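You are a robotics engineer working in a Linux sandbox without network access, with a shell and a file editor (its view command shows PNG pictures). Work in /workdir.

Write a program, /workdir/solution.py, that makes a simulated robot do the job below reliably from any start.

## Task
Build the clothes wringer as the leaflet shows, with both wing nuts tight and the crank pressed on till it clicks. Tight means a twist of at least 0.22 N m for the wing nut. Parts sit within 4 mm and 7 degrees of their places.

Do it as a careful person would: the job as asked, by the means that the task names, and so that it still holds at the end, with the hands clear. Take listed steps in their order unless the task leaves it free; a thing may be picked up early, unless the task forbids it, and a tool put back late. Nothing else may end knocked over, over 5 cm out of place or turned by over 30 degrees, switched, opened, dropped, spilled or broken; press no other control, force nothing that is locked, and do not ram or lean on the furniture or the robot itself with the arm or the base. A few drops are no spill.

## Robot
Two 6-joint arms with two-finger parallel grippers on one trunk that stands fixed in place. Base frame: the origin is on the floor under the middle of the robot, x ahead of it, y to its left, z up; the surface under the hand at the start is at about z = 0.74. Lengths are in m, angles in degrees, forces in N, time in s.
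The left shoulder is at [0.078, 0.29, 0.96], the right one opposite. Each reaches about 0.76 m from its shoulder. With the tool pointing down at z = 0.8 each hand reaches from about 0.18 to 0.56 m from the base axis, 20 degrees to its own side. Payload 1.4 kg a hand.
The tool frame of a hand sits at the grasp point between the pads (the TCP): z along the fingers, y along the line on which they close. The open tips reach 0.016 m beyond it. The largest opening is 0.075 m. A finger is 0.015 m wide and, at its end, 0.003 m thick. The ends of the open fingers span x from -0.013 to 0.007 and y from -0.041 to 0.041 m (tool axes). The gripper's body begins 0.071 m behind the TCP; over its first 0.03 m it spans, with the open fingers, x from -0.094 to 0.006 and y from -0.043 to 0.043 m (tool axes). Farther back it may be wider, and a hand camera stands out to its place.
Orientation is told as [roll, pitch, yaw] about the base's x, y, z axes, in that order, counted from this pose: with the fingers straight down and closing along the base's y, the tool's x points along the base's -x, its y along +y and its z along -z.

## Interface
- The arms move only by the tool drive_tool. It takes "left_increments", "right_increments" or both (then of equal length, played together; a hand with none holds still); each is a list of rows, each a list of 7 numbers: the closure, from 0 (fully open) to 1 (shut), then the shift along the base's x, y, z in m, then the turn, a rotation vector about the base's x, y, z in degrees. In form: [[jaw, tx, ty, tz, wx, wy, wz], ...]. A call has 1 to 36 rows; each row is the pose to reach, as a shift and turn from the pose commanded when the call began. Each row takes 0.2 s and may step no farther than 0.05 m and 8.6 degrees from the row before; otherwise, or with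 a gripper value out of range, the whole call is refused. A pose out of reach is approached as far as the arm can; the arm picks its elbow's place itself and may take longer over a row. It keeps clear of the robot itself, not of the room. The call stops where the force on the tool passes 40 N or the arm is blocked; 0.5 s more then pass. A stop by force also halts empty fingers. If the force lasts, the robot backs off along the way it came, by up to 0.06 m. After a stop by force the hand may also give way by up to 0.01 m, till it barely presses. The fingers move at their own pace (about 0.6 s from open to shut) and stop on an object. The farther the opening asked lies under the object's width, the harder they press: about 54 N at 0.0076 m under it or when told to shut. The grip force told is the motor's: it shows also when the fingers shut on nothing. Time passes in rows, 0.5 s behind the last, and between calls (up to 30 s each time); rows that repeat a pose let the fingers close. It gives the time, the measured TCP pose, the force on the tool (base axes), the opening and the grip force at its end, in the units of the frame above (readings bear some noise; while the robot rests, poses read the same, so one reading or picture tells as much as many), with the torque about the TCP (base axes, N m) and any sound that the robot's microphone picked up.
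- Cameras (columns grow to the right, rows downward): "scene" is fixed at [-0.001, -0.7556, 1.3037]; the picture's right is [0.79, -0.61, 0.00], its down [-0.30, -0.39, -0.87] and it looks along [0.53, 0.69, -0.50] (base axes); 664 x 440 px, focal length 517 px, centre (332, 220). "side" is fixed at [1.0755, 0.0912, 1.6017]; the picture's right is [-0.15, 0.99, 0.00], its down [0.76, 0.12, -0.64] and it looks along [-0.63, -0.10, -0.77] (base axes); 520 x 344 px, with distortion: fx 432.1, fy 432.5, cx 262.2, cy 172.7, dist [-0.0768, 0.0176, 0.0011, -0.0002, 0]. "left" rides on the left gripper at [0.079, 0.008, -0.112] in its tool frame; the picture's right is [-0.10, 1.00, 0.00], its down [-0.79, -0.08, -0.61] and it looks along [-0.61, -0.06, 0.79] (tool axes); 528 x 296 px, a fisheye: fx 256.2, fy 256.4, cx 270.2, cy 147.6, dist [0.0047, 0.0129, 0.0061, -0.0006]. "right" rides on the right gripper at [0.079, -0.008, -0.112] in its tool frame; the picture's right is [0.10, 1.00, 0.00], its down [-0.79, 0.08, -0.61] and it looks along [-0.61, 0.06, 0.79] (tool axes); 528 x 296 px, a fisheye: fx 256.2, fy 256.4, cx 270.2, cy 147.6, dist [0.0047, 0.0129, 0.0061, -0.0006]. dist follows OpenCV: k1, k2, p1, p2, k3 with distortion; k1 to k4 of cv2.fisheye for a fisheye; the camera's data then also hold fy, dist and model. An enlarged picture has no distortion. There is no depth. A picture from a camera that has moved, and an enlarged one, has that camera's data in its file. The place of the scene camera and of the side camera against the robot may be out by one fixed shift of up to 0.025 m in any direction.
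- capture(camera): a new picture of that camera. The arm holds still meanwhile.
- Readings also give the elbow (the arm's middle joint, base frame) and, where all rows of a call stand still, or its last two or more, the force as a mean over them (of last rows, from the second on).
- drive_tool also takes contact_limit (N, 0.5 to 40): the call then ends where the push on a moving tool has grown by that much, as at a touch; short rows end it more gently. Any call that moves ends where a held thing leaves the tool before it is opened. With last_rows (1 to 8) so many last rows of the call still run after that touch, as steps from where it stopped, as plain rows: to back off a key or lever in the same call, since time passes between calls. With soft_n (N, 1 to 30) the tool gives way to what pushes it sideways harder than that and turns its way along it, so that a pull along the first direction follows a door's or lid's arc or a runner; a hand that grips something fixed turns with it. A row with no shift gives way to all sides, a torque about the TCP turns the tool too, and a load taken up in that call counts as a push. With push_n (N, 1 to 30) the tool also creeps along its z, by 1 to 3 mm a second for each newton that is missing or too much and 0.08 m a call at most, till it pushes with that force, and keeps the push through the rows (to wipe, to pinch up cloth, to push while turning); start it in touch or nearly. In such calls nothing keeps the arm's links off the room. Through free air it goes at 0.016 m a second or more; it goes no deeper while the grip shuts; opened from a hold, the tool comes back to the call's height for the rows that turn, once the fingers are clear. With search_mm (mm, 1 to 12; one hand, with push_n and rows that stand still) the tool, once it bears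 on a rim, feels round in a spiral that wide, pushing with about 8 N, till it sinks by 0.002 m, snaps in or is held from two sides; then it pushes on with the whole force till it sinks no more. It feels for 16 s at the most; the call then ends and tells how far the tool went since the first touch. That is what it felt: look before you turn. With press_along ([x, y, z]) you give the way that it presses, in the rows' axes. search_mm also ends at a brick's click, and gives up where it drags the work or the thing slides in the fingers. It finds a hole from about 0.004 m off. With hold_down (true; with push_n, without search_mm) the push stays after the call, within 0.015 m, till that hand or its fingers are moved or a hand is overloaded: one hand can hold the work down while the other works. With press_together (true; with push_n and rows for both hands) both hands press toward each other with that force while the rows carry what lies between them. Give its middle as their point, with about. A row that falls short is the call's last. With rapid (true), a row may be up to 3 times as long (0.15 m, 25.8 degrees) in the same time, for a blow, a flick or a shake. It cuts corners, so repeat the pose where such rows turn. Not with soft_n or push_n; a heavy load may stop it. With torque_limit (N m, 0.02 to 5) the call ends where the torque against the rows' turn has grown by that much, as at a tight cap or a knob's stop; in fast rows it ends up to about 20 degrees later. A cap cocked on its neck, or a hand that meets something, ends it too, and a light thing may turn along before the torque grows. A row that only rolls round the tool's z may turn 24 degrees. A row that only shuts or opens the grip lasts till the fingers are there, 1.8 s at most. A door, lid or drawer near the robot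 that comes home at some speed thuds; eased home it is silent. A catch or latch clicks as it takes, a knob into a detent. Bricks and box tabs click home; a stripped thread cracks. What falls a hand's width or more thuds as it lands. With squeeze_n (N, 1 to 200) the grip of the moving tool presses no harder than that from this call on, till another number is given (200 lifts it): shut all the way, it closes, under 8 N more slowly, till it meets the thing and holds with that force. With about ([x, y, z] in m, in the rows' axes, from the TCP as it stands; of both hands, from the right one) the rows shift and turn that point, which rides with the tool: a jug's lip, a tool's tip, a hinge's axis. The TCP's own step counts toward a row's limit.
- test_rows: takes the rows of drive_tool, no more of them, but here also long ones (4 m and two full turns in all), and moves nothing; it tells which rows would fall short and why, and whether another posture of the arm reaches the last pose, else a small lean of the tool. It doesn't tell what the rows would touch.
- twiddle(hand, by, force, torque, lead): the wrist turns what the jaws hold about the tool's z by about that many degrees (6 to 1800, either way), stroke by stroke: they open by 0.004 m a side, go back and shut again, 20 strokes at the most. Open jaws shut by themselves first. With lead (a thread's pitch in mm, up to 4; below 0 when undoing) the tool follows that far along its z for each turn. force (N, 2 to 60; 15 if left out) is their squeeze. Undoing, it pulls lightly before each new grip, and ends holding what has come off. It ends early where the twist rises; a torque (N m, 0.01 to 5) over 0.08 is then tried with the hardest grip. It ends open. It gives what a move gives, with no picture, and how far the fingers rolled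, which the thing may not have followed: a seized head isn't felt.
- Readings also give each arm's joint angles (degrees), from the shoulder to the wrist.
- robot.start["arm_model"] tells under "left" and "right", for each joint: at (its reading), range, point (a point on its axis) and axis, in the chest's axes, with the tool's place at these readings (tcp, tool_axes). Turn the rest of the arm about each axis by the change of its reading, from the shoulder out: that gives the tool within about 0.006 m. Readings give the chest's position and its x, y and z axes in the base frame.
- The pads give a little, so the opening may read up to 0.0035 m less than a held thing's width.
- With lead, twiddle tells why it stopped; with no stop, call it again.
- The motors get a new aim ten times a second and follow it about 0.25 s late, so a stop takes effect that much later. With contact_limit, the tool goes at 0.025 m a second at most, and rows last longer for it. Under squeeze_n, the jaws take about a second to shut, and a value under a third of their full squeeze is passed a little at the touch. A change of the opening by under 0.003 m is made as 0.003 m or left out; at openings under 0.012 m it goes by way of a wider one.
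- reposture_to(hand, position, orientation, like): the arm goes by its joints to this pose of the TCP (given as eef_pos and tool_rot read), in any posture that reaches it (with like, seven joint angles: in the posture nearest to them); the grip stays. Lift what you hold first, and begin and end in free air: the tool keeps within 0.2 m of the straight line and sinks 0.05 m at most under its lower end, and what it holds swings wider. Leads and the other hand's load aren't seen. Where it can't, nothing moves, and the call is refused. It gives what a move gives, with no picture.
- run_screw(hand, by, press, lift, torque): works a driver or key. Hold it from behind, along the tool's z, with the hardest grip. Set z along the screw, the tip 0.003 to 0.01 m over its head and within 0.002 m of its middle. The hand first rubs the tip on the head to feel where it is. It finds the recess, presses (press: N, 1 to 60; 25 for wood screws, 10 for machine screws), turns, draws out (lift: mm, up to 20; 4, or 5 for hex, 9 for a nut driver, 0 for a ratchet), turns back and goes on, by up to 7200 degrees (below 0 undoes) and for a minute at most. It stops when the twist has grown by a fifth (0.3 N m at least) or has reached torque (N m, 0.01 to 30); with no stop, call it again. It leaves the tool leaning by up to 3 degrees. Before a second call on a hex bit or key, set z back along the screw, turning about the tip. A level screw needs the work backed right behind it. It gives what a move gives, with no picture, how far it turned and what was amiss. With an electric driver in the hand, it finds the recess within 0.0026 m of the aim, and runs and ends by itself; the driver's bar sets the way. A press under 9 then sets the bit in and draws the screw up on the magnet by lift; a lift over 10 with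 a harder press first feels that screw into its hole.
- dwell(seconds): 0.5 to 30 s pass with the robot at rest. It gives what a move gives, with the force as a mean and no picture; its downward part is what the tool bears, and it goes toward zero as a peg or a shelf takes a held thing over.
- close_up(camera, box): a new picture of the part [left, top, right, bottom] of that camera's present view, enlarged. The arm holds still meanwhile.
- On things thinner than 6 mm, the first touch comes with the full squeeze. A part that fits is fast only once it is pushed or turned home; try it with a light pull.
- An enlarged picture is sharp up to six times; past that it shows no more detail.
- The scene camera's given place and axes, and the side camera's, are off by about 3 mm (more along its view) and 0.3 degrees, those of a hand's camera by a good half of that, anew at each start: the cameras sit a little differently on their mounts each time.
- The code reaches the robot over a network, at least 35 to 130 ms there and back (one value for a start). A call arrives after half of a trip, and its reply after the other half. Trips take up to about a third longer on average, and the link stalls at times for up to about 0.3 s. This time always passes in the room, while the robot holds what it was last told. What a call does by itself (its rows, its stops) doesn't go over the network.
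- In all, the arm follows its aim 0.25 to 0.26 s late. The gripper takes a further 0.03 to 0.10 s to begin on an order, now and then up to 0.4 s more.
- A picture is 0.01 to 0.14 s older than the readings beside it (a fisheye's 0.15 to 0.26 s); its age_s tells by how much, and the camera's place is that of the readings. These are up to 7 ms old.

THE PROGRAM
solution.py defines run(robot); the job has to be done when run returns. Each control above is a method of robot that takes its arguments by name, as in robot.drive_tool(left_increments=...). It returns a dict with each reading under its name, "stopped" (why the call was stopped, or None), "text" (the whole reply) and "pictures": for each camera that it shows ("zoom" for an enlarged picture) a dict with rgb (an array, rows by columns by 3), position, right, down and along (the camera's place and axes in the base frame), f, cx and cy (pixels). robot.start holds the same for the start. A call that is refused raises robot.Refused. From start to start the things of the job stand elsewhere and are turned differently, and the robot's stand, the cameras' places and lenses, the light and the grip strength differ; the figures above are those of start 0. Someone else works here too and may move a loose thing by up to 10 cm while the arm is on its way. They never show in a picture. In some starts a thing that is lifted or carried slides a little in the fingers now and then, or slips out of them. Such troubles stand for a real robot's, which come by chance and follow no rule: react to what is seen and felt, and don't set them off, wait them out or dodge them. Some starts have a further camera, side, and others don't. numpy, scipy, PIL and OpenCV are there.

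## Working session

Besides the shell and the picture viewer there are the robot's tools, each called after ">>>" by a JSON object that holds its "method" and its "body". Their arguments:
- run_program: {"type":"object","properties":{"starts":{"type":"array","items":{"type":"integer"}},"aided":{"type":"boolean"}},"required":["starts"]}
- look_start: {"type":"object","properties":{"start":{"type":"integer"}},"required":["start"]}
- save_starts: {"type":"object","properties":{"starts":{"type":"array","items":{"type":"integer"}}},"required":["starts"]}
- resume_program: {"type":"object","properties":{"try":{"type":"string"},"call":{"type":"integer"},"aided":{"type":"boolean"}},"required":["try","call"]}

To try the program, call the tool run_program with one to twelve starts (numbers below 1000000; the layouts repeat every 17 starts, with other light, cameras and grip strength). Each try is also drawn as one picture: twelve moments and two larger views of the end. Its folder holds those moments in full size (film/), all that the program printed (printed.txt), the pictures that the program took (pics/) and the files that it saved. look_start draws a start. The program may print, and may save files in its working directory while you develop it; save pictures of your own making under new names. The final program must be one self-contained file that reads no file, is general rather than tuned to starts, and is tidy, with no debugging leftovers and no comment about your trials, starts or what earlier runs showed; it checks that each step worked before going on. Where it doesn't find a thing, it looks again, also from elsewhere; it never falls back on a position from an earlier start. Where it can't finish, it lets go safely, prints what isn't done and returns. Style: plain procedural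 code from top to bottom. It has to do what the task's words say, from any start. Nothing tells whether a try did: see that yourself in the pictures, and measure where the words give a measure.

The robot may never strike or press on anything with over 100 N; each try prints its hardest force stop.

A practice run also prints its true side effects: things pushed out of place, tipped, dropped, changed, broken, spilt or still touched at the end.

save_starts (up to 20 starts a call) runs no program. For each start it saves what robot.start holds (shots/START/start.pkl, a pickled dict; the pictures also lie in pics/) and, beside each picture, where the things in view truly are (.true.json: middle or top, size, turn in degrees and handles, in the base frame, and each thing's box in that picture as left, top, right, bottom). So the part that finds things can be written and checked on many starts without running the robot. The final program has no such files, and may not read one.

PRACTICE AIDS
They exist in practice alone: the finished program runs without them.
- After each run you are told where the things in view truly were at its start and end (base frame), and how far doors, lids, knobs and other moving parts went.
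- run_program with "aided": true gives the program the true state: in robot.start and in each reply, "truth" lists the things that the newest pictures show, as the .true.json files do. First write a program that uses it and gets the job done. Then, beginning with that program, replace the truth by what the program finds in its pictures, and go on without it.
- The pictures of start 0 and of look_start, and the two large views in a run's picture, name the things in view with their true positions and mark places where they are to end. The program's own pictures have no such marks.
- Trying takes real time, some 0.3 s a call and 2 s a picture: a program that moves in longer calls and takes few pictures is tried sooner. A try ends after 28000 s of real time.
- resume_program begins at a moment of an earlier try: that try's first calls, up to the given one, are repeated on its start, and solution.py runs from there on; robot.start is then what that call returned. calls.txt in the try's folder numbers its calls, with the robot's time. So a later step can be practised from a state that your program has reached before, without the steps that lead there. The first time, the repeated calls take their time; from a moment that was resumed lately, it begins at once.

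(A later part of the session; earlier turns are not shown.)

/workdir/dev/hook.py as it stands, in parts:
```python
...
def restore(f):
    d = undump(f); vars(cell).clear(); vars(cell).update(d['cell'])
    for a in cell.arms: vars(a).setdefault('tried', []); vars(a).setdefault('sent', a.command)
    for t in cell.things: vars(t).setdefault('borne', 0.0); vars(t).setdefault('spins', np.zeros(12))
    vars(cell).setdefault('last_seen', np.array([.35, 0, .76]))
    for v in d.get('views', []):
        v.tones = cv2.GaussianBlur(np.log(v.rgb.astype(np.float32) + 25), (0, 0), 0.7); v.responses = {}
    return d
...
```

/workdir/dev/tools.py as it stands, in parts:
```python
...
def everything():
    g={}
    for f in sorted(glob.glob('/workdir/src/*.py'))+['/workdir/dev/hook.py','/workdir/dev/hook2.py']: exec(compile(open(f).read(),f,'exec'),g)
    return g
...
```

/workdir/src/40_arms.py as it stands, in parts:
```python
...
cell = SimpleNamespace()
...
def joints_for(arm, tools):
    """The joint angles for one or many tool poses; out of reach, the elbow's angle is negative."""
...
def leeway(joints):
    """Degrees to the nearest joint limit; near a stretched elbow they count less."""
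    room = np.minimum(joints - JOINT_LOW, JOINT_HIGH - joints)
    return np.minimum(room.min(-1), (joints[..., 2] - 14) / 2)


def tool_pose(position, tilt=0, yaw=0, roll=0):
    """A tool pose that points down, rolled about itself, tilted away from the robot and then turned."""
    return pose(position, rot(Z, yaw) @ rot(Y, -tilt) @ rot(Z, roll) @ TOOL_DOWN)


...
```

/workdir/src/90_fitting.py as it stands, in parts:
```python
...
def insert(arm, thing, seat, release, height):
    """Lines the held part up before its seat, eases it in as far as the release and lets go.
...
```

```bash
cd /workdir; cat src/85_handling.py src/90_fitting.py; cat dev/build.py dev/hook.py dev/x4.py dev/x5.py
```

```text
# ---------------------------------------------------------------- taking and passing on

def middle_of(thing):
    return apply(place_of(thing), thing.model.centre)


def lose(thing, why):
    """Gives up on a part's pose, to look for the part anew."""
    cell.last_seen = middle_of(thing)
    forget(thing)
    raise RuntimeError(f'the {thing.kind} {why}')


def find_spin(view, thing):
    """Gives a spring the coil whose spin about its axis fits its close views best."""
    screens = bodies_of(other for other in cell.things if other is not thing)
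    thing.spins += [register(view, (coil, place_of(thing)), middle_of(thing), spread_of(4 * MM, 3), screens, 2).score for coil in COILS]
    thing.model = COILS[np.argmax(2 * thing.spins + np.roll(thing.spins, 1) + np.roll(thing.spins, -1))]


def look_at_grip(arm, thing):
    """Looks at the part where the fingers are, or are going. Tells whether it is there."""
    if thing.kind in SMALL_PARTS:
        view = snap(arm, middle_of(thing), 0.05)
    else:
        view = snap(arm, apply(true_pose(arm), 0.02 * Z), 0.08 if thing.kind == 'crank' else 0.2)
    if thing.kind == 'spring' and thing.holder is None:
        find_spin(view, thing)
    return observe(view, thing)


def open_jaws(arm, tool, width):
    """Opens the jaws beyond a width, as far as they would have room at a pose."""
    opening = width + 2 * SLACK + MM
    while opening < width + 0.022 and clearance(gripper(opening + 3 * MM), tool[None], surroundings(arm))[0] > 2.5 * MM:
        opening += 3 * MM
    set_jaws(arm, opening)


def way_in(arm, tool):
    """The shift, in tool axes, from which the open hand best comes to a pose: in its fingers' plane, with most room."""
    up = unit(tool[2, :3] * (1, 0, 1))
    shifts = [length * way for length in (0.07, 0.05) for way in (-Z, unit(up - Z), up)]
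    merits = []
    for shift in shifts:
        postures = postures_for(arm, tool @ pose(np.outer((1, 0.75, 0.5, 0.25), shift)))
        room = np.minimum(room_along(arm, postures), (0.01, 0.007, 0.004, 0.003))
        merits.append(room.sum() + MM * min(leeway(postures).min() - 2, 0) - 0.3 * MM * len(merits))
    return shifts[np.argmax(merits)]


def take(arm, thing, grip):
    """Brings the open hand to a grip on a part, looking at the part on the way, and shuts it."""
    def tool(share):
        return place_of(thing) @ grip.poses[0] @ pose(share * back)

    width, back = grip.widths[0], -Z
    arm.tried.append(tool(0))
    open_jaws(arm, tool(0), width)
    back = way_in(arm, tool(0))
    travel(arm, tool(1))
    if thing.holder in cell.arms:
        take_up(thing, 1.5 * MM, 1)
    else:
        take_up(thing, 4 * MM, 3 if thing.kind in SMALL_PARTS else (0.5, 0.5, 1.5))
    if not look_at_grip(arm, thing):
        lose(thing, 'is not where it was')
    glide(arm, tool(0.028 / np.linalg.norm(back)), pace=0.012)
    if not look_at_grip(arm, thing):
        lose(thing, 'has gone from where it was')
    glide(arm, tool(0), pace=0.007)
    if gap(true_pose(arm), tool(0))[0] > 1.5 * MM:
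        glide(arm, tool(0), pace=0.007)
    shift, spin = difference(inverse(tool(0)) @ true_pose(arm), np.eye(4))
    set_jaws(arm, 0)
    if not width - 4.5 * MM < arm.width < width + 3 * MM:
        let_go(arm, width)
        lose(thing, 'was missed by the fingers')
    thing.holder, thing.width, thing.borne = arm, width, 0.0
    thing.pose = inverse(grip.poses[0] @ pose(shift * (1, 0, 1), rot(spin * Y)))


def let_go(arm, width):
    """Opens the jaws and draws the hand back, by the roomiest of some straight ways, until it is clear."""
    open_jaws(arm, true_pose(arm), width)
    tool = true_pose(arm)
    back, options = -tool[:3, 2], []
    for way in (back, unit(Z + back), Z, unit(Z - X), unit(back - X), -X):
        run = pose(np.outer(np.arange(0.008, 0.1, 0.008), way)) @ tool
        postures = postures_for(arm, run)
        room = room_along(arm, postures) + MM * leeway(postures).clip(None, 0)
        for count in range(3, len(run) + 1):
            tightness = ((room[:count] - 5 * MM).clip(None, 0) ** 2).sum() / MM
            options.append((tightness + 8 * max(0.013 - room[count - 1], 0) + 2 * MM * count, run[count - 1]))
    glide(arm, min(options, key=lambda option: option[0])[1], pace=0.008)


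def check_hold(arm, thing):
    """Makes sure that the part is in the hand, and measures how it sits there."""
    if thing.width > 3 * MM and arm.width < max(thing.width - 5 * MM, 0.6 * MM):
        lose(thing, 'has slipped out of the fingers')
    cell.subject = thing
    set_doubt(SUBJECT_ERRORS, spread_of((1.5 * MM, 0.5 * MM, 1.5 * MM), (1, 4, 1), thing.pose[:3, :3].T))
    if not look_at_grip(arm, thing):
        lose(thing, 'is not seen in the hand')


def pick_up(arm, thing, grip):
    park(other_arm(arm))
    take(arm, thing, grip)
    thing.borne = WEIGHTS.get(thing.kind, 0.0)
    glide(arm, shifted(true_pose(arm), 0.04 * Z), pace=0.012)
    check_hold(arm, thing)


def set_down(arm, thing, place):
    park(other_arm(arm))
    travel(arm, shifted(place @ inverse(thing.pose), 0.02 * Z))
    check_hold(arm, thing)
    glide(arm, shifted(place @ inverse(thing.pose), 0.5 * MM * Z), pace=0.005)
    thing.pose, thing.holder = place, None
    let_go(arm, thing.width)


def pass_on(arm, thing, place, grip):
    taker, width = other_arm(arm), thing.width
    park(taker)
    travel(arm, place @ inverse(thing.pose))
    check_hold(arm, thing)
    take(taker, thing, grip)
    thing.borne = WEIGHTS.get(thing.kind, 0.0)
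    drive(taker, [taker.command])
    let_go(arm, width)
    park(arm)
    check_hold(taker, thing)


def carry_on(thing, seat):
    """Takes a held part one step nearer to its seat: into it, to the other hand, or down for a better grip."""
    arm, grip = thing.holder, grip_on(thing)
    (direct,), (release,) = seat_costs(arm, thing, grip, seat)
    if direct > 6:
        onward = onward_costs(thing, seat)
        (staged,), stage = ways_by_stage(arm, thing, grip, onward)
        (passed,), meeting, takes = ways_by_hand(arm, thing, grip, onward)
        if passed < min(direct - 2, staged):
            return pass_on(arm, thing, meeting[0], takes[0])
        if staged < direct - 2:
            return set_down(arm, thing, stage[0])
    if direct == np.inf:
        raise RuntimeError(f'the {thing.kind} is held in a way that leads nowhere')
    return insert(arm, thing, seat, inverse(cell.frame.pose) @ release[0], release[2])


# ---------------------------------------------------------------- fitting parts into their seats

TRIES = 6


def site_points(seat, level):
    """The seat's sites with the part at that distance from its place."""
    return apply(cell.frame.pose, apply(seat.place, seat.sites) - level * seat.way)


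def across(seat, vectors):
    """The two components, in the frame's axes, that lie across the seat's way."""
    return np.delete(vectors, np.abs(seat.way).argmax(), axis=-1)


def vagueness(seat, spread):
    """How large a spread of a site's place is against the seat's aim."""
    axes = cell.frame.pose[:3, :3]
    return (np.sqrt(across(seat, np.diag(axes.T @ spread[:3, :3] @ axes))) / seat.aim).max()


def post_watcher(arm, thing, seat, level, last):
    """Brings the other hand's camera to where it tells most of how the part lies to its seat.

    That hand keeps out of the way of the working hand, which is bound for its last pose. Tells whether it got there.
    """
    watcher, points, screens = other_arm(arm), site_points(seat, level), arm_bodies(arm)
    sides = directions((40, 60, 78), 180 - watcher.side * np.arange(-60, 121, 15))
    avoid = [body for tool in (last, last @ pose(-0.06 * Z), shifted(last, 0.06 * Z)) for body in arm_bodies(arm, tool, 0.06)]
    for distance in np.array([0.22, 0.29]) + 0.4 * np.ptp(points[:, 1]):
        costs = np.zeros(len(sides))
        for point in points:
            belief = inverse(doubt_against_frame(thing, point) + spread_of(0.7 * MM, 0.3))
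            for number, side in enumerate(sides):
                blur = sum(blur_from(points.mean(0) + distance * side, point, body, screens) for body in (cell.frame, thing))
                costs[number] += 25 * np.log(vagueness(seat, inverse(belief + inverse(blur)))) / len(points)
        if look_from(watcher, points.mean(0), distance, sides, costs, avoid):
            return True
    return False


def measure(cameras, thing, seat, level, radius=0.06):
    """Looks at the frame and the part at the seat's sites. Tells whether the part was seen."""
    points = site_points(seat, level)
    seen = False
    for camera in cameras:
        eye = apply(true_pose(camera), camera.mount[:3, 3])
        screens = bodies_of([cell.frame]) + [body for arm in cell.arms for body in arm_bodies(arm)[:3]]
        shown = [point for point in points if in_lens(camera, point)[1]
                 and screened(screens, eye, point + block((-15, 15), (-15, 15), (5, 20)) * MM).mean() < 0.8]
        for point, reach in [(point, radius) for point in shown] if shown and radius < 0.1 and seat.kind != 'drip pan' else [(points.mean(0), 0.2)]:
            view = snap(camera, point, reach)
            observe(view, cell.frame, 6)
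            seen |= observe(view, thing)
    return seen


def offsets(thing, seat, wanted):
    """How far the part's sites lie from where a pose wants them, in the frame's axes."""
    symmetry = min(symmetries(thing.kind), key=lambda symmetry: gap(cell.frame.pose @ seat.place @ symmetry, wanted)[1])
    sites = apply(inverse(symmetry), seat.sites)
    return (apply(place_of(thing), sites) - apply(wanted, sites)) @ cell.frame.pose[:3, :3]


def insert(arm, thing, seat, release, height):
    """Lines the held part up before its seat, eases it in as far as the release and lets go.

    If it lands on its guides instead, it is lifted and tried again, aimed a little aside.
    """
    def part_at(level):
        return cell.frame.pose @ shifted(release, aside + (height - level) * seat.way)

    def tool_at_level(level):
        return part_at(level) @ inverse(thing.pose)

    def level_now():
        return height - offsets(thing, seat, part_at(height)).mean(0) @ seat.way

    park(other_arm(arm))
    aside, hover, entered = np.zeros(3), seat.mouth + 4 * MM, max(height, seat.mouth - 0.01)
    way = cell.frame.pose[:3, :3] @ seat.way
    arm.tried.append(tool_at_level(height))
    travel(arm, tool_at_level(hover + 0.014))
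    check_hold(arm, thing)
    measure([arm], thing, seat, hover + 0.014)
    cameras = [other_arm(arm)] * post_watcher(arm, thing, seat, hover + 0.014, tool_at_level(height)) + [arm]
    measure(cameras[:-1], thing, seat, hover + 0.014, 0.2)
    measure(cameras[:-1], thing, seat, hover + 0.014)
    for attempt in range(5):
        for _ in range(6):
            settle(arm, tool_at_level(hover), way)
            measure(cameras, thing, seat, hover)
            if (np.abs(across(seat, offsets(thing, seat, part_at(hover)))) < seat.aim).all():
                break
        drive(arm, [shifted(arm.command, (level_now() - entered) * way)] * 3, 0.002)
        measure(cameras, thing, seat, entered)
        if level_now() < seat.mouth - 4 * MM:
            break
        miss = offsets(thing, seat, part_at(hover)).mean(0) * (1 - np.abs(seat.way))
        aside = rot(seat.way, 120) @ aside if attempt else -seat.aim.mean() * unit(miss)
        glide(arm, shifted(true_pose(arm), -0.015 * way), pace=0.005)
        check_hold(arm, thing)
    else:
        raise RuntimeError(f'the {thing.kind} does not go in')
    aside = np.zeros(3)
    glide(arm, tool_at_level(height), pace=0.006)
    if thing.borne > 2:
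        thing.borne = 0.0
        drive(arm, [arm.command] * 2, 0.004)
    thing.pose = min(seat.place @ symmetries(thing.kind), key=lambda place: gap(place, release)[1])
    thing.holder = cell.frame
    seat.part = thing
    let_go(arm, thing.width)
    take_up(thing, 2 * MM, 2)
    measure(cameras, thing, seat, 0)


def advance(seat):
    held = [thing for arm in cell.arms for thing in held_by(arm)]
    if held:
        carry_on(held[0], seat)
    elif lacking(seat.kind):
        search(cell.last_seen)
    else:
        thing, arm, grip = choose_pick([thing for thing in held_by(None) if thing.kind == seat.kind], seat)
        pick_up(arm, thing, grip)


def fill(seat):
    """Fills a seat step by step, and starts anew from where things are if a step goes wrong."""
    for arm in cell.arms:
        arm.tried = []
    for _ in range(TRIES):
        try:
            advance(seat)
        except (RuntimeError, cell.robot.Refused) as trouble:
            print(f'{seat.kind}: {trouble}')
        if seat.part is not None:
            return
    raise RuntimeError(f'the {seat.kind} could not be fitted')
import sys,glob
# usage: build.py final | [experiment.py] [resume-checkpoint]
src=''.join(open(f).read() for f in sorted(glob.glob('/workdir/src/*.py')))
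args=sys.argv[1:]
if args!=['final']:
    src+=open('/workdir/dev/hook.py').read()+open('/workdir/dev/hook2.py').read()
    ck=[a for a in args if ':' in a];R=None
    if ck:
        run,n=ck[0].split(':');R=glob.glob('/workdir/runs/%s*/st/*%04d.pkl'%(run,int(n)));R=sorted(R)[-1];print(R)
    src+=f'RESUME={R!r}\n'
    for a in args:
        if a.endswith('.py'): src+=open('/workdir/dev/'+a).read()
compile(src,'solution.py','exec');open('/workdir/solution.py','w').write(src)


# ================= DEV HOOK (not part of the final program)
import sys, os, pickle, time, io, json, traceback
np.set_printoptions(suppress=True, precision=2, linewidth=200)
DEV = SimpleNamespace(calls=0, t=0.0, n=0, pending=None, truth={}, t0=time.time(), quiet=False)
_NAMED = {id(m): k for k, m in {**MODELS, 'FRAME': FRAME, 'HAND': HAND, 'CAMERA': CAMERA, 'STAND': STAND, 'WRIST': WRIST, 'FOREARM': FOREARM, 'LEAFLET': LEAFLET, 'F1': FINGERS[1], 'F-1': FINGERS[-1]}.items()}
_BYNAME = {**MODELS, 'FRAME': FRAME, 'HAND': HAND, 'CAMERA': CAMERA, 'STAND': STAND, 'WRIST': WRIST, 'FOREARM': FOREARM, 'LEAFLET': LEAFLET, 'F1': FINGERS[1], 'F-1': FINGERS[-1]}
class _P(pickle.Pickler):
    def persistent_id(self, o):
        if isinstance(o, Proxy): return 'robot'
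        if isinstance(o, np.ndarray) and o.ndim == 3 and o.dtype == np.float32: return 'none'
        if isinstance(o, np.ndarray) and o.shape == (296, 528, 3): return 'lens'
        return _NAMED.get(id(o))
class _U(pickle.Unpickler):
    def persistent_load(self, k): return np.zeros((296, 528, 3), np.uint8) if k == 'lens' else _BYNAME.get(k)
def dump(o, f):
    with open(f, 'wb') as h: _P(h).dump(o)
def undump(f): return _U(open(f, 'rb')).load()
def restore(f):
    d = undump(f); vars(cell).clear(); vars(cell).update(d['cell'])
    for a in cell.arms: vars(a).setdefault('tried', []); vars(a).setdefault('sent', a.command)
    for t in cell.things: vars(t).setdefault('borne', 0.0); vars(t).setdefault('spins', np.zeros(12))
    vars(cell).setdefault('last_seen', np.array([.35, 0, .76]))
    for v in d.get('views', []):
        v.tones = cv2.GaussianBlur(np.log(v.rgb.astype(np.float32) + 25), (0, 0), 0.7); v.responses = {}
    return d
def fresh_seats():
    old = cell.seats; cell.seats = leaflet_seats()
    for a, b in zip(old, cell.seats): b.part = a.part
def log(*a): print(f'[{DEV.calls} {DEV.t:.0f}s]', *a)
def mm(v): return np.round(np.asarray(v) * 1e3, 1)
def rel(a, b):
    s, w = difference(a, b); return f'{mm(s)} {np.round(w, 1)}'
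class Proxy:
    def __init__(s, r): s.r = r; s.start = r.start; s.Refused = r.Refused
    def __getattr__(s, name):
        def f(**k):
            r = getattr(s.r, name)(**k); DEV.calls += 1; DEV.t = r.get('time_s', DEV.t); DEV.reply = r
            if r.get('truth'): DEV.truth = r['truth']
            if r.get('stopped'): log('STOPPED', r['stopped'])
            for key in r:
                if 'sound' in key or 'heard' in key: log('SOUND', r[key])
            return r
        return f
def draw(view, bodies, text=''):
    im = view.rgb[:, :, ::-1].copy()
    for k, (m, p) in enumerate(bodies):
        i = visible_edges(view, m, p, [b for j, b in enumerate(bodies) if j != k], most=700)
        for u, v in project(view, apply(p, m.points[i])): cv2.circle(im, (int(u * 16), int(v * 16)), 10, ((0, 255, 255), (255, 0, 255), (255, 255, 0), (0, 255, 0))[k % 4], -1, cv2.LINE_AA, 4)
    cv2.putText(im, text, (3, im.shape[0] - 6), 0, .5, (0, 0, 255), 1)
    return im
def flush_view():
    if DEV.pending is not None:
        n, view = DEV.pending; DEV.pending = None
        cv2.imwrite(f'ov/{n:04d}.jpg', draw(view, bodies_of(cell.things), f'{n} {view.arm.name}'), [1, 88])
def _wrap(name, before=None, after=None):
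    if name not in globals(): return
    f = globals()[name]
    def g(*a, **k):
        if before: before(*a, **k)
        r = f(*a, **k)
        if after: after(r, *a, **k)
        return r
    globals()[name] = g
def _snapped(view, *a, **k):
    DEV.pending = (DEV.calls, view); dump(dict(cell=vars(cell), views=[view]), f'st/{DEV.calls:04d}.pkl')
def _fitted(fit, view, thing, *a, **k):
    if not DEV.quiet: log(' fit', view.arm.name[0], thing.kind, f'{fit.score:.2f} n{fit.count:.0f} x{fit.twist @ fit.weight @ fit.twist:.0f} e{fit.evidence:.0f}' + ('' if fit.doubt is cell.doubt else ' BOLD'), mm(fit.twist[:3]), np.round(np.degrees(fit.twist[3:]), 1))
def checkpoint(tag):
    flush_view(); dump(dict(cell=vars(cell), calls=DEV.calls), f'st/ck{DEV.calls:04d}.pkl'); log('== CK', tag, f'wall {time.time() - DEV.t0:.0f} cpu {time.process_time():.0f}')
def hooks():
    _wrap('snap', lambda *a, **k: flush_view(), _snapped)
    _wrap('drive', lambda *a, **k: flush_view())
    _wrap('fit_in', None, _fitted)
    _wrap('settle', None, lambda r, arm, target, *a, **k: log(' settle', arm.name[0], rel(true_pose(arm), target)))
    if 'more_hooks' in globals(): more_hooks()
_run = globals().get('run')
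def run(robot):
    sys.stdout = open('out.txt', 'w', buffering=1); os.makedirs('ov', exist_ok=True); os.makedirs('st', exist_ok=True)
    hooks(); robot = Proxy(robot)
    try:
        if RESUME:
            d = restore(RESUME); cell.robot = robot; fresh_seats(); DEV.calls = d.get('calls') or int(RESUME[-8:-4])
        globals().get('experiment', _run)(robot)
    except Exception:
        traceback.print_exc(file=sys.stdout)
    flush_view(); log('END', f'wall {time.time() - DEV.t0:.0f} cpu {time.process_time():.0f}')
def experiment(robot):
    if not RESUME:
        set_up(robot);find_frame();cell.seats=leaflet_seats();survey()
    for seat in cell.seats[:UPTO]:
        if seat.part is None: fill(seat)
UPTO=12
def experiment(robot):
    arm=cell.arms[0];th=held_by(arm)[0];rng=np.random.default_rng(1);R=[]
    drive(arm,[shifted(arm.command,.2*Z-.08*X)],.02)
    for k in range(26):
        while True:
            q=np.array([rng.uniform(0,35),rng.uniform(0,50),rng.uniform(50,110),rng.uniform(-40,70),rng.uniform(-50,50),rng.uniform(-90,90)])
            T=tool_at(arm,q)
            if T[2,3]>1.0 and T[0,3]>.3 and room_along(arm,joint_line(arm.joints,q)).min()>.024 and room_along(arm,joint_line(arm.joints,q)+[0,4,3,2,0,0]).min()>.024: break
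        q0=arm.joints
        drive(arm,[tool_at(arm,j) for j in joint_line(q0,q)]+[T,T])
        R.append((q0,q,arm.joints,arm.force,arm.torque))
    pickle.dump((R,th.pose,arm.foot),open('load.pkl','wb'))
```

```bash
cd /workdir; cat dev/hook2.py; cat dev/sub.py; cat dev/lg.sh; cat dev/fake2.py; cat dev/fake.py; ls runs/024_start0 runs/024_start0/st | head -60
```

```text
def say(T):
    z=T[:3,2];return f'tilt{np.degrees(np.arccos(-z[2])):.0f} yaw{np.degrees(np.arctan2(z[1],z[0])):.0f}'
def inF(T): return mm(apply(inverse(cell.frame.pose),T if T.shape==(3,) else T[:3,3]))
def tilt_of(thing,seat):
    return np.round(min((difference(inverse(cell.frame.pose)@place_of(thing),seat.place@y)[1] for y in symmetries(thing.kind)),key=np.linalg.norm),1)
def vs_truth(thing):
    T=DEV.truth if isinstance(DEV.truth,list) else DEV.truth.get('things',[])
    C=[np.array(t['centre']) for t in T if t['name'].split()[-1]==thing.kind.split()[-1]];F=[np.array(t['centre']) for t in T if 'frame' in t['name']]
    if F: DEV.F=F[0]
    if not C or not hasattr(DEV,'F'): return ''
    m=middle_of(thing)-middle_of(cell.frame)+DEV.F;return 'err'+str(mm(min((m-c for c in C),key=np.linalg.norm)))
def more_hooks():
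    _wrap('take',lambda arm,thing,grip:log('TAKE',arm.name[0],thing.kind,inF(middle_of(thing)),f'w{grip.widths[0]*1e3:.0f}',say(place_of(thing)@grip.poses[0]),mm(apply(grip.poses[0],PAD_SPOT))),
          lambda r,arm,thing,grip:log(' took',f'{arm.width*1e3:.1f}',vs_truth(thing),rel(inverse(thing.pose),grip.poses[0])))
    _wrap('set_down',lambda arm,thing,place:log('SETDOWN',inF(place),say(place@inverse(thing.pose))))
    _wrap('pass_on',lambda arm,thing,place,grip:log('PASS',mm(place[:3,3]),difference(place,np.eye(4))[1],say(place@inverse(thing.pose))))
    _wrap('insert',lambda arm,thing,seat,release,height:log('INSERT',arm.name[0],thing.kind,mm(seat.place[:3,3]),f'h{height*1e3:.0f}',say(cell.frame.pose@release@inverse(thing.pose))),
          lambda r,arm,thing,seat,*a:log(' ended at',mm(thing.pose[:3,3]),difference(thing.pose,np.eye(4))[1]))
    _wrap('measure',None,lambda r,cams,thing,seat,level,*a:cams and log(' M',''.join(c.name[0] for c in cams),'' if r else 'UNSEEN',f'L{level*1e3:.0f}',inF(place_of(thing)),tilt_of(thing,seat),'v',np.round([vagueness(seat,doubt_against_frame(thing,p)) for p in site_points(seat,level)],1),vs_truth(thing),'F',np.round(thing.holder.force) if thing.holder in cell.arms else ''))
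    _wrap('survey',None,lambda r:(log('survey lacks',[k for k in SMALL_PARTS+LARGE_PARTS+('parts board',) if lacking(k)]),checkpoint('survey')))
    _wrap('fill',None,lambda r,seat:checkpoint(seat.kind))
import glob
def sub(p,*pairs):
    p=glob.glob('/workdir/src/'+p+'*')[0] if '/' not in p else p
    s=open(p).read()
    for a,b in pairs:
        assert s.count(a)==1,(a,s.count(a))
        s=s.replace(a,b)
    open(p,'w').write(s)
def redef(p,name,new):
    """replace top-level def name by new text"""
    import re
    p=glob.glob('/workdir/src/'+p+'*')[0];s=open(p).read()
    m=re.search(r'^(@cache\n)?def '+name+r'\(.*?(?=^\n\n\S|\Z)',s,re.S|re.M);assert m,name
    open(p,'w').write(s[:m.start()]+new.strip('\n')+'\n'+s[m.end():])
#!/bin/bash
# lg.sh [run] [pattern to drop]
d=$(ls -d /workdir/runs/${1}* | tail -1); echo $d; grep -v -E '^\s+(~|\^|r = f|File "solution.py", line [0-9]+, in (g|run|experiment)$|globals)' $d/out.txt | grep -v -E "${2:-XXXX}" | sed -E 's/ +/ /g; s/\[ /[/g; s/ \]/]/g; s/File "solution.py", //'
import sys;sys.path.insert(0,'/workdir/dev')
from fake import *
restore(sys.argv[1]);g['fresh_seats']()
for seat in cell.seats[:int(sys.argv[2])]:
    if seat.part is None: g['fill'](seat)
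# fake.py CKFILE [first last] : kinematic dry run of the planner from a checkpoint
import sys;sys.path.insert(0,'/workdir/dev')
from tools import *
g=everything();globals().update(g)
def f_drive(arm,commands,pace=.04,**o):
    motor=arm.joints;n=0
    for a,b in zip([arm.command]+list(commands),commands):
        l,an=gap(a,b);n+=int(max(l/pace,an/min(7.5,400*pace)))+1
    for j in joints_for(arm,np.array(commands))-arm.sag: motor=motor.clip(j-LAG,j+LAG)
    follow_play(arm,commands);arm.command=commands[-1]
    if leeway(motor)<-1: log('  !! leeway',motor)
    arm.joints=motor;arm.reading=tool_at(arm,motor);arm.width=arm.opening if arm.opening>0 else FK.width
    DEV.calls+=1;DEV.t+=.2*n+.7
FK=SimpleNamespace(width=0)
g['drive']=f_drive
def f_snap(arm,*a): DEV.calls+=1;DEV.t+=.5;return SimpleNamespace(arm=arm)
g['find_spin']=lambda *a:None;g['snap']=f_snap;g['observe']=lambda *a,**k:True;g['checkpoint']=lambda t:log('==',t,f'cpu {time.process_time():.0f}')
g['more_hooks']()
_t=g['take']
def f_take(arm,thing,grip,*a,**k): FK.width=grip.widths[0];return _t(arm,thing,grip,*a,**k)
g['take']=f_take
if __name__=='__main__':
    f=sys.argv[1];f=f if '/' in f else f'/workdir/ck/{f}.pkl'
    restore(f);cell.seats=leaflet_seats()
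    a,b=(map(int,sys.argv[2:4]) if len(sys.argv)>3 else (0,17))
    for k,seat in enumerate(cell.seats[:b]):
        if k<a:
            th=[t for t in held_by(None) if t.kind==seat.kind][0];th.holder,th.pose,seat.part=cell.frame,seat.place,th
        else:
            try: g['fill'](seat)
            except Exception: traceback.print_exc(limit=-3,file=sys.stdout);dump(dict(cell=vars(cell)),'/tmp/fail.pkl');break
runs/024_start0:
calls.txt
film
film.png
out.txt
ov
pics
printed.txt
solution.py
st

runs/024_start0/st:
0323.pkl
0325.pkl
0330.pkl
0332.pkl
0333.pkl
0335.pkl
0336.pkl
0338.pkl
0339.pkl
0341.pkl
0342.pkl
0344.pkl
0345.pkl
0347.pkl
0348.pkl
0350.pkl
0351.pkl
0353.pkl
0354.pkl
0358.pkl
0359.pkl
0363.pkl
0365.pkl
0370.pkl
0373.pkl
0374.pkl
0376.pkl
0377.pkl
0379.pkl
0380.pkl
0382.pkl
0383.pkl
0385.pkl
0386.pkl
0390.pkl
0391.pkl
0395.pkl
0397.pkl
0402.pkl
0404.pkl
0408.pkl
0410.pkl
0419.pkl
0421.pkl
0422.pkl
0423.pkl
0425.pkl
0426.pkl
```

```bash
cd /workdir; cat src/65_search.py src/70_survey.py
```

```text
# ---------------------------------------------------------------- finding things on the table

UPRIGHT = np.eye(3)
BOARD = 8 * MM
PLANKS = ('bridge', 'feed board')
LARGE_PARTS = ('drip pan', 'grey roller', 'cream roller', 'crank', *PLANKS)
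SMALL_PARTS = ('bottom bearing', 'tall bearing', 'pinned bearing', 'spring', 'wing nut')
TINTS = {'drip pan': (0, -150, -250, 35), 'grey roller': (-100, -150, -200, 20), 'cream roller': (100, -150, -200, 25),
         'crank': (0, 250, 0, -75), 'bridge': (0, 250, -250, -5), 'feed board': (0, -250, 250, 5)}


def turned(rotations, first, last, step):
    return [rot(Z, yaw) @ rotation for rotation in rotations for yaw in np.arange(first, last, step)]


def ways_to_lie(kind, toppled=False):
    """The rotations in which a kind of part may be found."""
    if kind == 'spring':
        return turned([UPRIGHT], 0, 360, 90) + turned([rot(X, lean) @ rot(Z, spin) for lean in (90, 58) for spin in (0, 120, 240)], 0, 360, 15)
    if kind == 'wing nut':
        return turned([UPRIGHT] + toppled * [rot(X, 180)], 0, 180, 12) + turned([rot(X, 90), rot(X, 112)], 0, 360, 12)
    if kind == 'crank':
        return turned([rot(Y, -90)] + toppled * [rot(Y, 90)], 0, 360, 10)
    if 'bearing' in kind:
        standing = turned([UPRIGHT], 0, 180, 12)
        leaning = [rot(Y, lean) @ rotation for lean in (20, -20) for rotation in standing]
        return standing + leaning + toppled * turned([rot(X, 180), rot(X, 90), rot(Y, 90)], 0, 360, 12)
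    if kind == 'parts board':
        return turned([UPRIGHT], -3 - 9 * toppled, 4 + 9 * toppled, 3)
    return turned([UPRIGHT], 0, 360, 4) if toppled else turned([UPRIGHT, rot(Z, 180)][:1 + (kind == 'grey roller')], 82, 99, 4)


def resting(kind, rotation, point, level):
    """The pose of a part that is turned so and rests at that level, its middle over the point."""
    model = FRAME if kind == 'frame' else MODELS[kind]
    middle = rotation @ model.centre
    return pose((point[0] - middle[0], point[1] - middle[1], level - (model.corners @ rotation[2]).min()), rotation)


def masked_responses(view, shrink, known):
    """The edge maps of the view, blank at known bodies; of large ones, on which parts may lie, only at their edges."""
    maps = responses(view, shrink).copy()
    mask = np.zeros(maps.shape[1:], np.uint8)
    for model, place in list(known) + view.screens:
        if model.size > 0.1:
            pixels = project(view, apply(place, model.points[visible_edges(view, model, place, most=3000)]))
            mask[tuple((pixels[:, ::-1] / shrink).astype(int).T)] = 1
        for corners in model.pieces if model.size <= 0.1 else ():
            points = apply(place, corners)
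            if apply(inverse(view.pose), points)[:, 2].min() > 0.02:
                cv2.fillConvexPoly(mask, cv2.convexHull(((project(view, points) + 0.5) / shrink).astype(np.int32)), 1)
    mask = cv2.dilate(mask, np.ones((2 * round(4 / shrink) + 1,) * 2))
    mask[[0, -1]] = mask[:, [0, -1]] = 1
    maps[:, mask > 0] = 0.1
    return maps


def scan(view, maps, shrink, model, place, offsets):
    """The best of the offsets from a pose for the model's edges, as (score, pose)."""
    index = visible_edges(view, model, place, most=120, anywhere=True)
    index = index[np.searchsorted(np.cumsum(model.lengths[index]), np.linspace(0.005, 0.995, 90) * model.lengths[index].sum())]
    points = apply(place, model.points[index])
    normals = edge_pixels(view, points, model.tangents[index] @ place[:3, :3].T)[1]
    ways = np.round(np.arctan2(normals[:, 1], normals[:, 0]) * 8 / np.pi).astype(int) % 8
    points = apply(inverse(view.pose), points).astype(np.float32)
    for some, kept in ((slice(2, None, 5), len(offsets) // 12 + 1), (slice(None), 1)):
        x, y, z = points[some].T[:, None] + (offsets @ view.pose[:3, :3]).astype(np.float32).T[:, :, None]
        scale = np.float32(view.f / shrink) / np.maximum(z, 0.02)
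        rows = (y * scale + (view.cy / shrink + 0.5)).astype(np.int32).clip(0, maps.shape[1] - 1)
        columns = (x * scale + (view.cx / shrink + 0.5)).astype(np.int32).clip(0, maps.shape[2] - 1)
        scores = maps[ways[some], rows, columns].mean(1)
        offsets, best = offsets[np.argsort(-scores)[:kept]], scores.max()
    return best, shifted(place, offsets[0])


def candidates(view, kind, rotations, level, low, high, known=(), count=6):
    """The likeliest poses of a kind of thing whose middle lies between two corners of the table's plane."""
    model = FRAME if kind == 'frame' else MODELS[kind]
    step, tile = (4 * MM, 0.12) if model.size > 0.1 else (1.6 * MM, 0.05)
    depth = np.linalg.norm(np.r_[(np.array(low) + high) / 2, level] - view.pose[:3, 3])
    shrink = int(np.clip(round(0.7 * step * view.f / depth), 1, 6))
    maps = masked_responses(view, shrink, known)
    steps = np.arange(-tile / 2, tile / 2, step)
    offsets = block(steps, steps, (0,))
    found = []
    for centre in block(*(np.arange(a + tile / 2, b + tile / 2, tile) for a, b in zip(low, high)), (level,)):
        if in_picture(view, project(view, centre), -0.4 * tile * view.f / depth):
            found += [scan(view, maps, shrink, model, resting(kind, rotation, centre, level), offsets) for rotation in rotations]
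    chosen = []
    for score, place in sorted(found, key=lambda entry: -entry[0]):
        alike = sum(np.linalg.norm(apply(place, model.centre) - apply(other, model.centre)) < 0.012 for other in chosen)
        if alike < 2 and len(chosen) < count:
            chosen.append(place)
    return chosen


def on_level(view, pixel, level):
    """The point at that height which a pixel shows."""
    ray = view.pose[:3, :3] @ ((pixel[0] - view.cx) / view.f, (pixel[1] - view.cy) / view.f, 1)
    return view.pose[:3, 3] + ray * (level - view.pose[2, 3]) / min(ray[2], -0.05)


def busy_spots(view, known, level):
    """The points at a level around which edges gather that no known body explains, the busiest first."""
    scale = view.f / np.linalg.norm(on_level(view, np.array(view.rgb.shape[1::-1]) / 2, level) - view.pose[:3, 3]) / 2
    maps = np.array([cv2.GaussianBlur(layer, (0, 0), 7 * MM * scale) for layer in masked_responses(view, 2, known)])
    busy = np.sort(maps, axis=0)[2:6].mean(0)
    rows, columns = np.nonzero((busy > 0.125) & (busy >= cv2.dilate(busy, np.ones((int(0.02 * scale) | 1,) * 2))))
    return [on_level(view, (2 * columns[k], 2 * rows[k]), level) for k in np.argsort(-busy[rows, columns])[:12]]


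def holes_seen(view, model, place):
    """Evidence from whether a plank's holes look dark; its straight edges alone could be those of any board."""
    evidence = 0.0
    for hole in model.holes:
        points = apply(place, np.vstack([hole, hole + block((-5, 5), (-5, 5), (0,)) * MM]))
        pixels = project(view, points)
        if in_picture(view, pixels).all() and not screened(view.screens, view.pose[:3, 3], points).any():
            inside, *around = (view.tones[round(row), round(column)].mean() for column, row in pixels)
            evidence += 100 * (np.clip(min(around) - inside, 0, 0.5) - 0.25)
    return evidence


def tint_seen(view, kind, place, known):
    """Evidence from a large part's colour: how much lighter, redder and yellower than a plain grey it is."""
    line = block((0,), (-25, -35, -45), (-55.5,)) if kind == 'crank' else block((0,), range(-80, 81, 20), (5,))
    points = apply(place, line * MM)
    pixels = project(view, points)
    pixels = pixels[in_picture(view, pixels) & ~screened(known + view.screens, view.pose[:3, 3], points)]
    if kind not in TINTS or not len(pixels):
        return 0.0
    red, green, blue = np.median([view.tones[round(row), round(column)] for column, row in pixels], axis=0)
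    return np.clip(np.dot(TINTS[kind], (green - 5.3, red - green, green - blue, 1)), -50, 50)


def weigh(views, kind, place, known, in_line=True):
    """Fits a supposed part to the views, one after the other, and sums up the evidence for it.

    In line means that the pose already matches the first view.
    """
    model = MODELS[kind]
    spread = spread_of(5 * MM, (6, 6, 8)) if model.size < 0.1 else spread_of((8 * MM, 8 * MM, 2 * MM), (0.5, 0.5, 2))
    find = SimpleNamespace(kind=kind, evidence=0.0, score=0.0, sightings=0)
    for view in views:
        slack, pivot = spread + spread_of(1.5 * MM, 0.5), apply(place, model.centre)
        if in_line and view is views[0]:
            fit = refine([view], [(model, place)], pivot, slack, (8, 6, 4, 3), known)
        else:
            fit = register(view, (model, place), pivot, slack + spread_of(model.size / 60, 0), known, tries=2)
        if fit.count > 12:
            find.evidence += (fit.count * (fit.score - 0.4) + holes_seen(view, model, fit.motion @ place)
                              + tint_seen(view, kind, fit.motion @ place, known))
            if fit.score > GOOD_FIT:
                place, spread = fit.motion @ place, inverse(inverse(slack) + fit.information)
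                find.score, find.sightings = max(find.score, fit.score), find.sightings + 1
        if not find.sightings:
            break
    find.place, find.middle = place, apply(place, model.centre)
    return find


def lacking(kind):
    return 1 + (kind in SMALL_PARTS or kind == 'feed board') - sum(thing.kind == kind for thing in cell.things)


def overlap(first, second):
    """Whether one of two bodies has matter deep within the other's bounds."""
    for (model, place), (other, other_place) in ((first, second), (second, first)):
        cores = apply(inverse(other_place) @ place, 0.7 * model.outline + 0.3 * model.centre)
        if (distances(other, cores, 0.0) < -1.5 * MM).mean() > 0.02 or np.linalg.norm(cores.mean(0) - other.centre) < 0.012:
            return True
    return False


def accept(finds):
    """Takes the best find at each place for true, as far as such parts are lacking."""
    taken = parts_known()
    for find in sorted(finds, key=lambda find: -find.evidence):
        body = MODELS[find.kind], find.place
        if find.evidence > 6 and find.score > 0.5 and not any(overlap(body, other) for other in taken):
            taken.append(body)
            if lacking(find.kind):
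                cell.things.append(make_thing(find.kind, find.place))


def parts_known(but=None):
    return bodies_of(thing for thing in cell.things if thing.kind != 'parts board' and thing is not but)


def find_large_parts(areas, kinds, reach, toppled=False):
    """Looks within reach of the middles of some areas, a list of (middle, views).

    The planks come last: when other parts are known, their straight edges mislead less.
    """
    for some in ([kind for kind in kinds if kind not in PLANKS], [kind for kind in kinds if kind in PLANKS]):
        known, finds = parts_known(), []
        for kind in filter(lacking, some):
            level = cell.table + BOARD * (0 if kind == 'parts board' else 1 + (kind in PLANKS))
            for middle, views in areas:
                finds += [weigh([view] + [other for other in views if other is not view], kind, place, known)
                          for view in views for place in candidates(view, kind, ways_to_lie(kind, toppled), level,
                                                                    middle[:2] - reach, middle[:2] + reach, known)]
        accept(finds)


def find_small_parts(views, kinds, toppled=False):
    known, finds = parts_known(), []
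    steps = np.arange(-15, 16, 1.5) * MM
    for view in views:
        maps = masked_responses(view, 3, known)
        for spot in busy_spots(view, known, cell.table + 0.02) if any(map(lacking, kinds)) else ():
            if any(find.score > 0.62 and find.sightings > 1 and np.linalg.norm(find.middle - spot) < 0.02 for find in finds):
                continue
            for kind in filter(lacking, kinds):
                scans = [scan(view, maps, 3, MODELS[kind], resting(kind, rotation, spot, cell.table + 0.006), block(steps, steps, (0,)))
                         for rotation in ways_to_lie(kind, toppled)]
                finds += [weigh([view] + [other for other in views if other is not view], kind, place, known)
                          for score, place in sorted(scans, key=lambda entry: -entry[0])[:3] if score > 0.3]
    accept(finds)


def frame_in(view, yaws):
    """The best pose and score of the frame in a view of the whole table."""
    places = candidates(view, 'frame', turned([UPRIGHT], *yaws), cell.table, (0.25, -0.36), (0.85, 0.36))
    fits = [refine([view], [(FRAME, place)], apply(place, FRAME.centre), spread_of(0.015, (0.3, 0.3, 4)), (6, 4, 3))
            for place in places]
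    return max(((fit.motion @ place, fit.score) for fit, place in zip(fits, places)), key=lambda entry: entry[1])


def in_frame(*point):
    return apply(cell.frame.pose, point)


def sight_frame(arm, bearing, leans=(50, 60, 40)):
    """Measures the frame, and with it the arm, from a good way off."""
    middle = in_frame(0, 0.04 * arm.side, 0.09)
    bearings = 180 - arm.side * (bearing + np.array([0, -15, 15, -30]))
    return look_from(arm, middle, 0.36, directions(leans, bearings)) and observe(snap(arm, middle, 0.17), cell.frame, 25)


def find_frame():
    """Finds the frame roughly with a fixed camera, then exactly with both hands' cameras."""
    cameras = [name for name in ('scene', 'side') if name in cell.robot.start['pictures']]
    for camera, yaws in [('scene', (-18, 19, 6))] + [(name, (-90, 90, 6)) for name in cameras]:
        height, width = cell.robot.start['pictures'][camera]['rgb'].shape[:2]
        view = make_view(cell.robot.close_up(camera=camera, box=[0, 0, width, height])['pictures']['zoom'])
        place, score = frame_in(view, yaws)
        if score > 0.5:
            cell.frame = make_thing('frame', pose((*place[:2, 3], cell.table), rot(Z, yaw_of(place))))
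            cell.things = [cell.frame]
            set_doubt(FRAME_ERRORS, spread_of((0.025, 0.025, 0.003), (0.05, 0.05, 1)))
        for arm in cell.arms:
            park(arm)
        if score > 0.5 and all([calibrate(arm) for arm in cell.arms]):
            cell.table = cell.frame.pose[2, 3]
            cell.fixtures.append((LEAFLET, cell.frame.pose))
            return
    raise RuntimeError('the frame was not found')


def yaw_of(place):
    return np.degrees(np.arctan2(place[1, 0], place[0, 0]))


def calibrate(arm):
    set_jaws(arm, OPENING)
    find_fingers(arm)
    seen = sum(sight_frame(arm, bearing) for bearing in (50, 5))
    park(arm)
    return seen > 0


def views_of(arm, point, distance, radius, leans, bearing):
    """A list with one view of a point from above, or an empty one if the camera can't get there."""
    if not look_from(arm, point, distance, directions(leans, 180 - arm.side * (bearing + np.array([0, -20, 20, -45, 45, 80])))):
        return []
    view = snap(arm, point, radius)
    observe(view, cell.frame, 8)
    return [view]


def survey():
    """Finds the loose parts, which are laid out beside the frame and before it."""
    beside, before = [], []
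    for arm in cell.arms:
        beside.append(views_of(arm, in_frame(-0.08, 0.31 * arm.side, 0.02), 0.47, 0.25, (35, 45, 25), 10)
                      + views_of(arm, in_frame(-0.17, 0.29 * arm.side, 0.02), 0.34, 0.17, (20, 30, 10), -10))
        before += views_of(arm, in_frame(-0.17, 0.12 * arm.side, 0.02), 0.3, 0.115, (20, 30, 10), 30)
        before += views_of(arm, in_frame(-0.17, 0, 0.02), 0.3, 0.115, (30, 20, 40), 50)
        park(arm)
    for view in sum(beside, before):
        update_view(view)
    find_large_parts([(in_frame(-0.165, 0, 0), before)], ['parts board'], 0.06)
    find_large_parts([(in_frame(-0.07, 0.32 * arm.side, 0), views) for arm, views in zip(cell.arms, beside)], LARGE_PARTS, 0.17)
    find_small_parts(before, SMALL_PARTS)
    cell.last_seen = in_frame(-0.17, 0, 0)
    search(cell.last_seen)


def forget_gone(views):
    """Forgets the loose parts that the views should show but don't."""
    for thing in held_by(None):
        if thing.kind in SMALL_PARTS + LARGE_PARTS:
            others = bodies_of(other for other in cell.things if other is not thing)
            middle = apply(thing.pose, thing.model.centre)
            showing = [view for view in views if in_picture(view, project(view, middle), 60)
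                       and not screened(others + view.screens, view.pose[:3, 3], middle[None])[0]]
            if len(showing) > 1 and not any(weigh([view], thing.kind, thing.pose, others, False).sightings for view in showing):
                forget(thing)


def forget(thing):
    cell.things = [other for other in cell.things if other is not thing]
    cell.subject = None


def search(near):
    """Looks for the parts that are lacking, from a point outward, over all the table in reach."""
    spots = block(np.arange(0.27, 0.7, 0.14), np.arange(-0.56, 0.6, 0.16), (cell.table + 0.02,))
    spots = spots[np.argsort(np.linalg.norm(spots - near, axis=1))]
    for spot in [np.r_[near[:2], cell.table + 0.02], *spots]:
        small, large = (list(filter(lacking, kinds)) for kinds in (SMALL_PARTS, LARGE_PARTS))
        if not small + large:
            break
        arm = min(cell.arms, key=lambda arm: np.linalg.norm(arm.foot - spot) + len(held_by(arm)))
        park(other_arm(arm))
        distance, radius = (0.3, 0.125) if small else (0.42, 0.23)
        views = views_of(arm, spot, distance, radius, (20, 30, 10, 45), -10) + views_of(arm, spot, distance, radius, (35, 45, 25), 50)
        forget_gone(views)
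        for toppled in (False, True):
            find_small_parts(views, SMALL_PARTS, toppled)
        find_large_parts([(spot, views)], LARGE_PARTS, 0.17, True)
```

```bash
cd /workdir; cat dev/tools.py | head -40; cat > dev/t19.py <<'E'
import sys;sys.path.insert(0,'/workdir/dev')
from tools import *
g=everything();globals().update(g)
restore('/workdir/runs/024_start0/st/ck0467.pkl')
for c in [(.555,.01),(.605,.06),(.555,-.09),(.455,.01),(.505,-.09),(.605,-.04),(.555,.11),(.455,.11)]:
  for y in (.126,-.126):
    arm=cell.arms[y<0]
    p=np.array([c[0]-.0207*np.sign(y),c[1]+y,.74+.206+.006])
    out=[]
    for t in (0,10,20,30,40,50,60,75):
        az=np.arange(-180,180,5)
        T=np.array([tool_pose(p,t,a) for a in az])
        ok=leeway(joints_for(arm,T))>3
        out.append(f'{t}:{az[ok].min()}..{az[ok].max()}({ok.sum()*5})' if ok.any() else f'{t}:-')
    print(c,arm.name[0],round(np.linalg.norm((p-arm.foot)[:2]),3),' '.join(out))
E
python3 dev/t19.py
```

```text
import sys,os,json,glob,pickle,time
def load(*names):
    g={}
    for n in names: exec(compile(open(glob.glob(f'/workdir/src/{n}*.py')[0]).read(),n,'exec'),g)
    return g
import numpy as np,cv2
def pic(run,n):
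    f=glob.glob('/workdir/runs/%03d_*/pics/%03d_*.png'%(run,n))[0]
    d=json.load(open(f[:-3]+'json'));d['rgb']=cv2.imread(f)[:,:,::-1].copy();return d
def overlay(G,view,bodies,scale=1.5,screens=(),cols=((0,255,255),(255,0,255),(0,0,255),(255,255,0)),text=''):
    im=cv2.resize(view.rgb[:,:,::-1],None,fx=scale,fy=scale,interpolation=cv2.INTER_CUBIC)
    for k,(m,p) in enumerate(bodies):
        i=G['visible_edges'](view,m,p,list(screens)+[b for j,b in enumerate(bodies) if j!=k],most=3000)
        px=(G['project'](view,G['apply'](p,m.points[i]))+.5)*scale-.5
        for u,v in px: cv2.circle(im,(int(u*16),int(v*16)),12,cols[k%len(cols)],-1,cv2.LINE_AA,4)
    cv2.putText(im,text,(3,14),0,.5,(0,255,0),1)
    return im
def tile(ims,n,out='/workdir/v/s.png'):
    H=max(i.shape[0] for i in ims);W=max(i.shape[1] for i in ims)
    ims=[cv2.copyMakeBorder(i,0,H-i.shape[0],0,W-i.shape[1],0) for i in ims]
    while len(ims)%n: ims.append(np.zeros_like(ims[0]))
    cv2.imwrite(out,np.vstack([np.hstack(ims[i:i+n]) for i in range(0,len(ims),n)]))
def truth(s):
    T={}
    for f in glob.glob(f'/workdir/shots/{s}/pics/*.true.json'):
        for t in json.load(open(f))['things']: T[(t['name'],tuple(t['centre']))]=t
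    return list(T.values())
def everything():
    g={}
    for f in sorted(glob.glob('/workdir/src/*.py'))+['/workdir/dev/hook.py','/workdir/dev/hook2.py']: exec(compile(open(f).read(),f,'exec'),g)
    return g
def rundir(r): return sorted(glob.glob('/workdir/runs/%s*'%r))[-1]
(0.555, 0.01) l 0.502 0:- 10:- 20:-60..20(85) 30:-85..45(135) 40:-90..50(145) 50:-90..55(150) 60:-90..55(150) 75:-90..55(150)
(0.555, 0.01) r 0.548 0:- 10:- 20:- 30:-5..45(55) 40:-30..70(105) 50:-40..80(125) 60:-45..85(135) 75:-50..90(145)
(0.605, 0.06) l 0.537 0:- 10:- 20:- 30:-50..25(80) 40:-70..45(120) 50:-75..50(130) 60:-80..55(140) 75:-80..60(145)
(0.605, 0.06) r 0.612 0:- 10:- 20:- 30:- 40:- 50:-15..60(80) 60:-25..70(100) 75:-40..85(130)
(0.555, -0.09) l 0.543 0:- 10:- 20:- 30:-60..5(70) 40:-85..25(115) 50:-90..35(130) 60:-95..35(135) 75:-100..40(145)
(0.555, -0.09) r 0.522 0:- 10:- 20:- 30:-40..60(105) 40:-55..70(130) 50:-60..75(140) 60:-60..80(145) 75:-60..80(145)
(0.455, 0.01) l 0.409 0:-140..95(170) 10:-140..90(235) 20:-120..75(200) 30:-115..65(185) 40:-110..60(175) 50:-105..60(170) 60:-100..55(160) 75:-95..50(150)
(0.455, 0.01) r 0.455 0:-95..140(30) 10:-45..90(140) 20:-55..105(165) 30:-55..105(165) 40:-55..105(165) 50:-55..100(160) 60:-55..100(160) 75:-50..95(150)
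(0.505, -0.09) l 0.5 0:- 10:- 20:-75..10(90) 30:-100..35(140) 40:-105..40(150) 50:-105..40(150) 60:-105..40(150) 75:-105..40(150)
(0.505, -0.09) r 0.473 0:- 10:- 20:-60..80(145) 30:-65..85(155) 40:-65..85(155) 50:-65..85(155) 60:-65..85(155) 75:-60..85(150)
(0.605, -0.04) l 0.566 0:- 10:- 20:- 30:- 40:-65..20(90) 50:-75..35(115) 60:-85..40(130) 75:-90..45(140)
(0.605, -0.04) r 0.581 0:- 10:- 20:- 30:- 40:-20..45(70) 50:-35..65(105) 60:-45..70(120) 75:-50..80(135)
(0.555, 0.11) l 0.479 0:- 10:- 20:-75..60(140) 30:-80..65(150) 40:-85..70(160) 50:-85..70(160) 60:-85..70(160) 75:-80..65(150)
(0.555, 0.11) r 0.589 0:- 10:- 20:- 30:- 40:0..55(60) 50:-20..75(100) 60:-25..85(115) 75:-35..95(135)
(0.455, 0.11) l 0.38 0:-130..110(245) 10:-125..105(235) 20:-115..95(215) 30:-105..85(195) 40:-100..80(185) 50:-95..75(175) 60:-90..70(165) 75:-80..60(145)
(0.455, 0.11) r 0.503 0:- 10:- 20:0..70(75) 30:-30..100(135) 40:-35..105(145) 50:-40..105(150) 60:-40..105(150) 75:-40..105(150)
```

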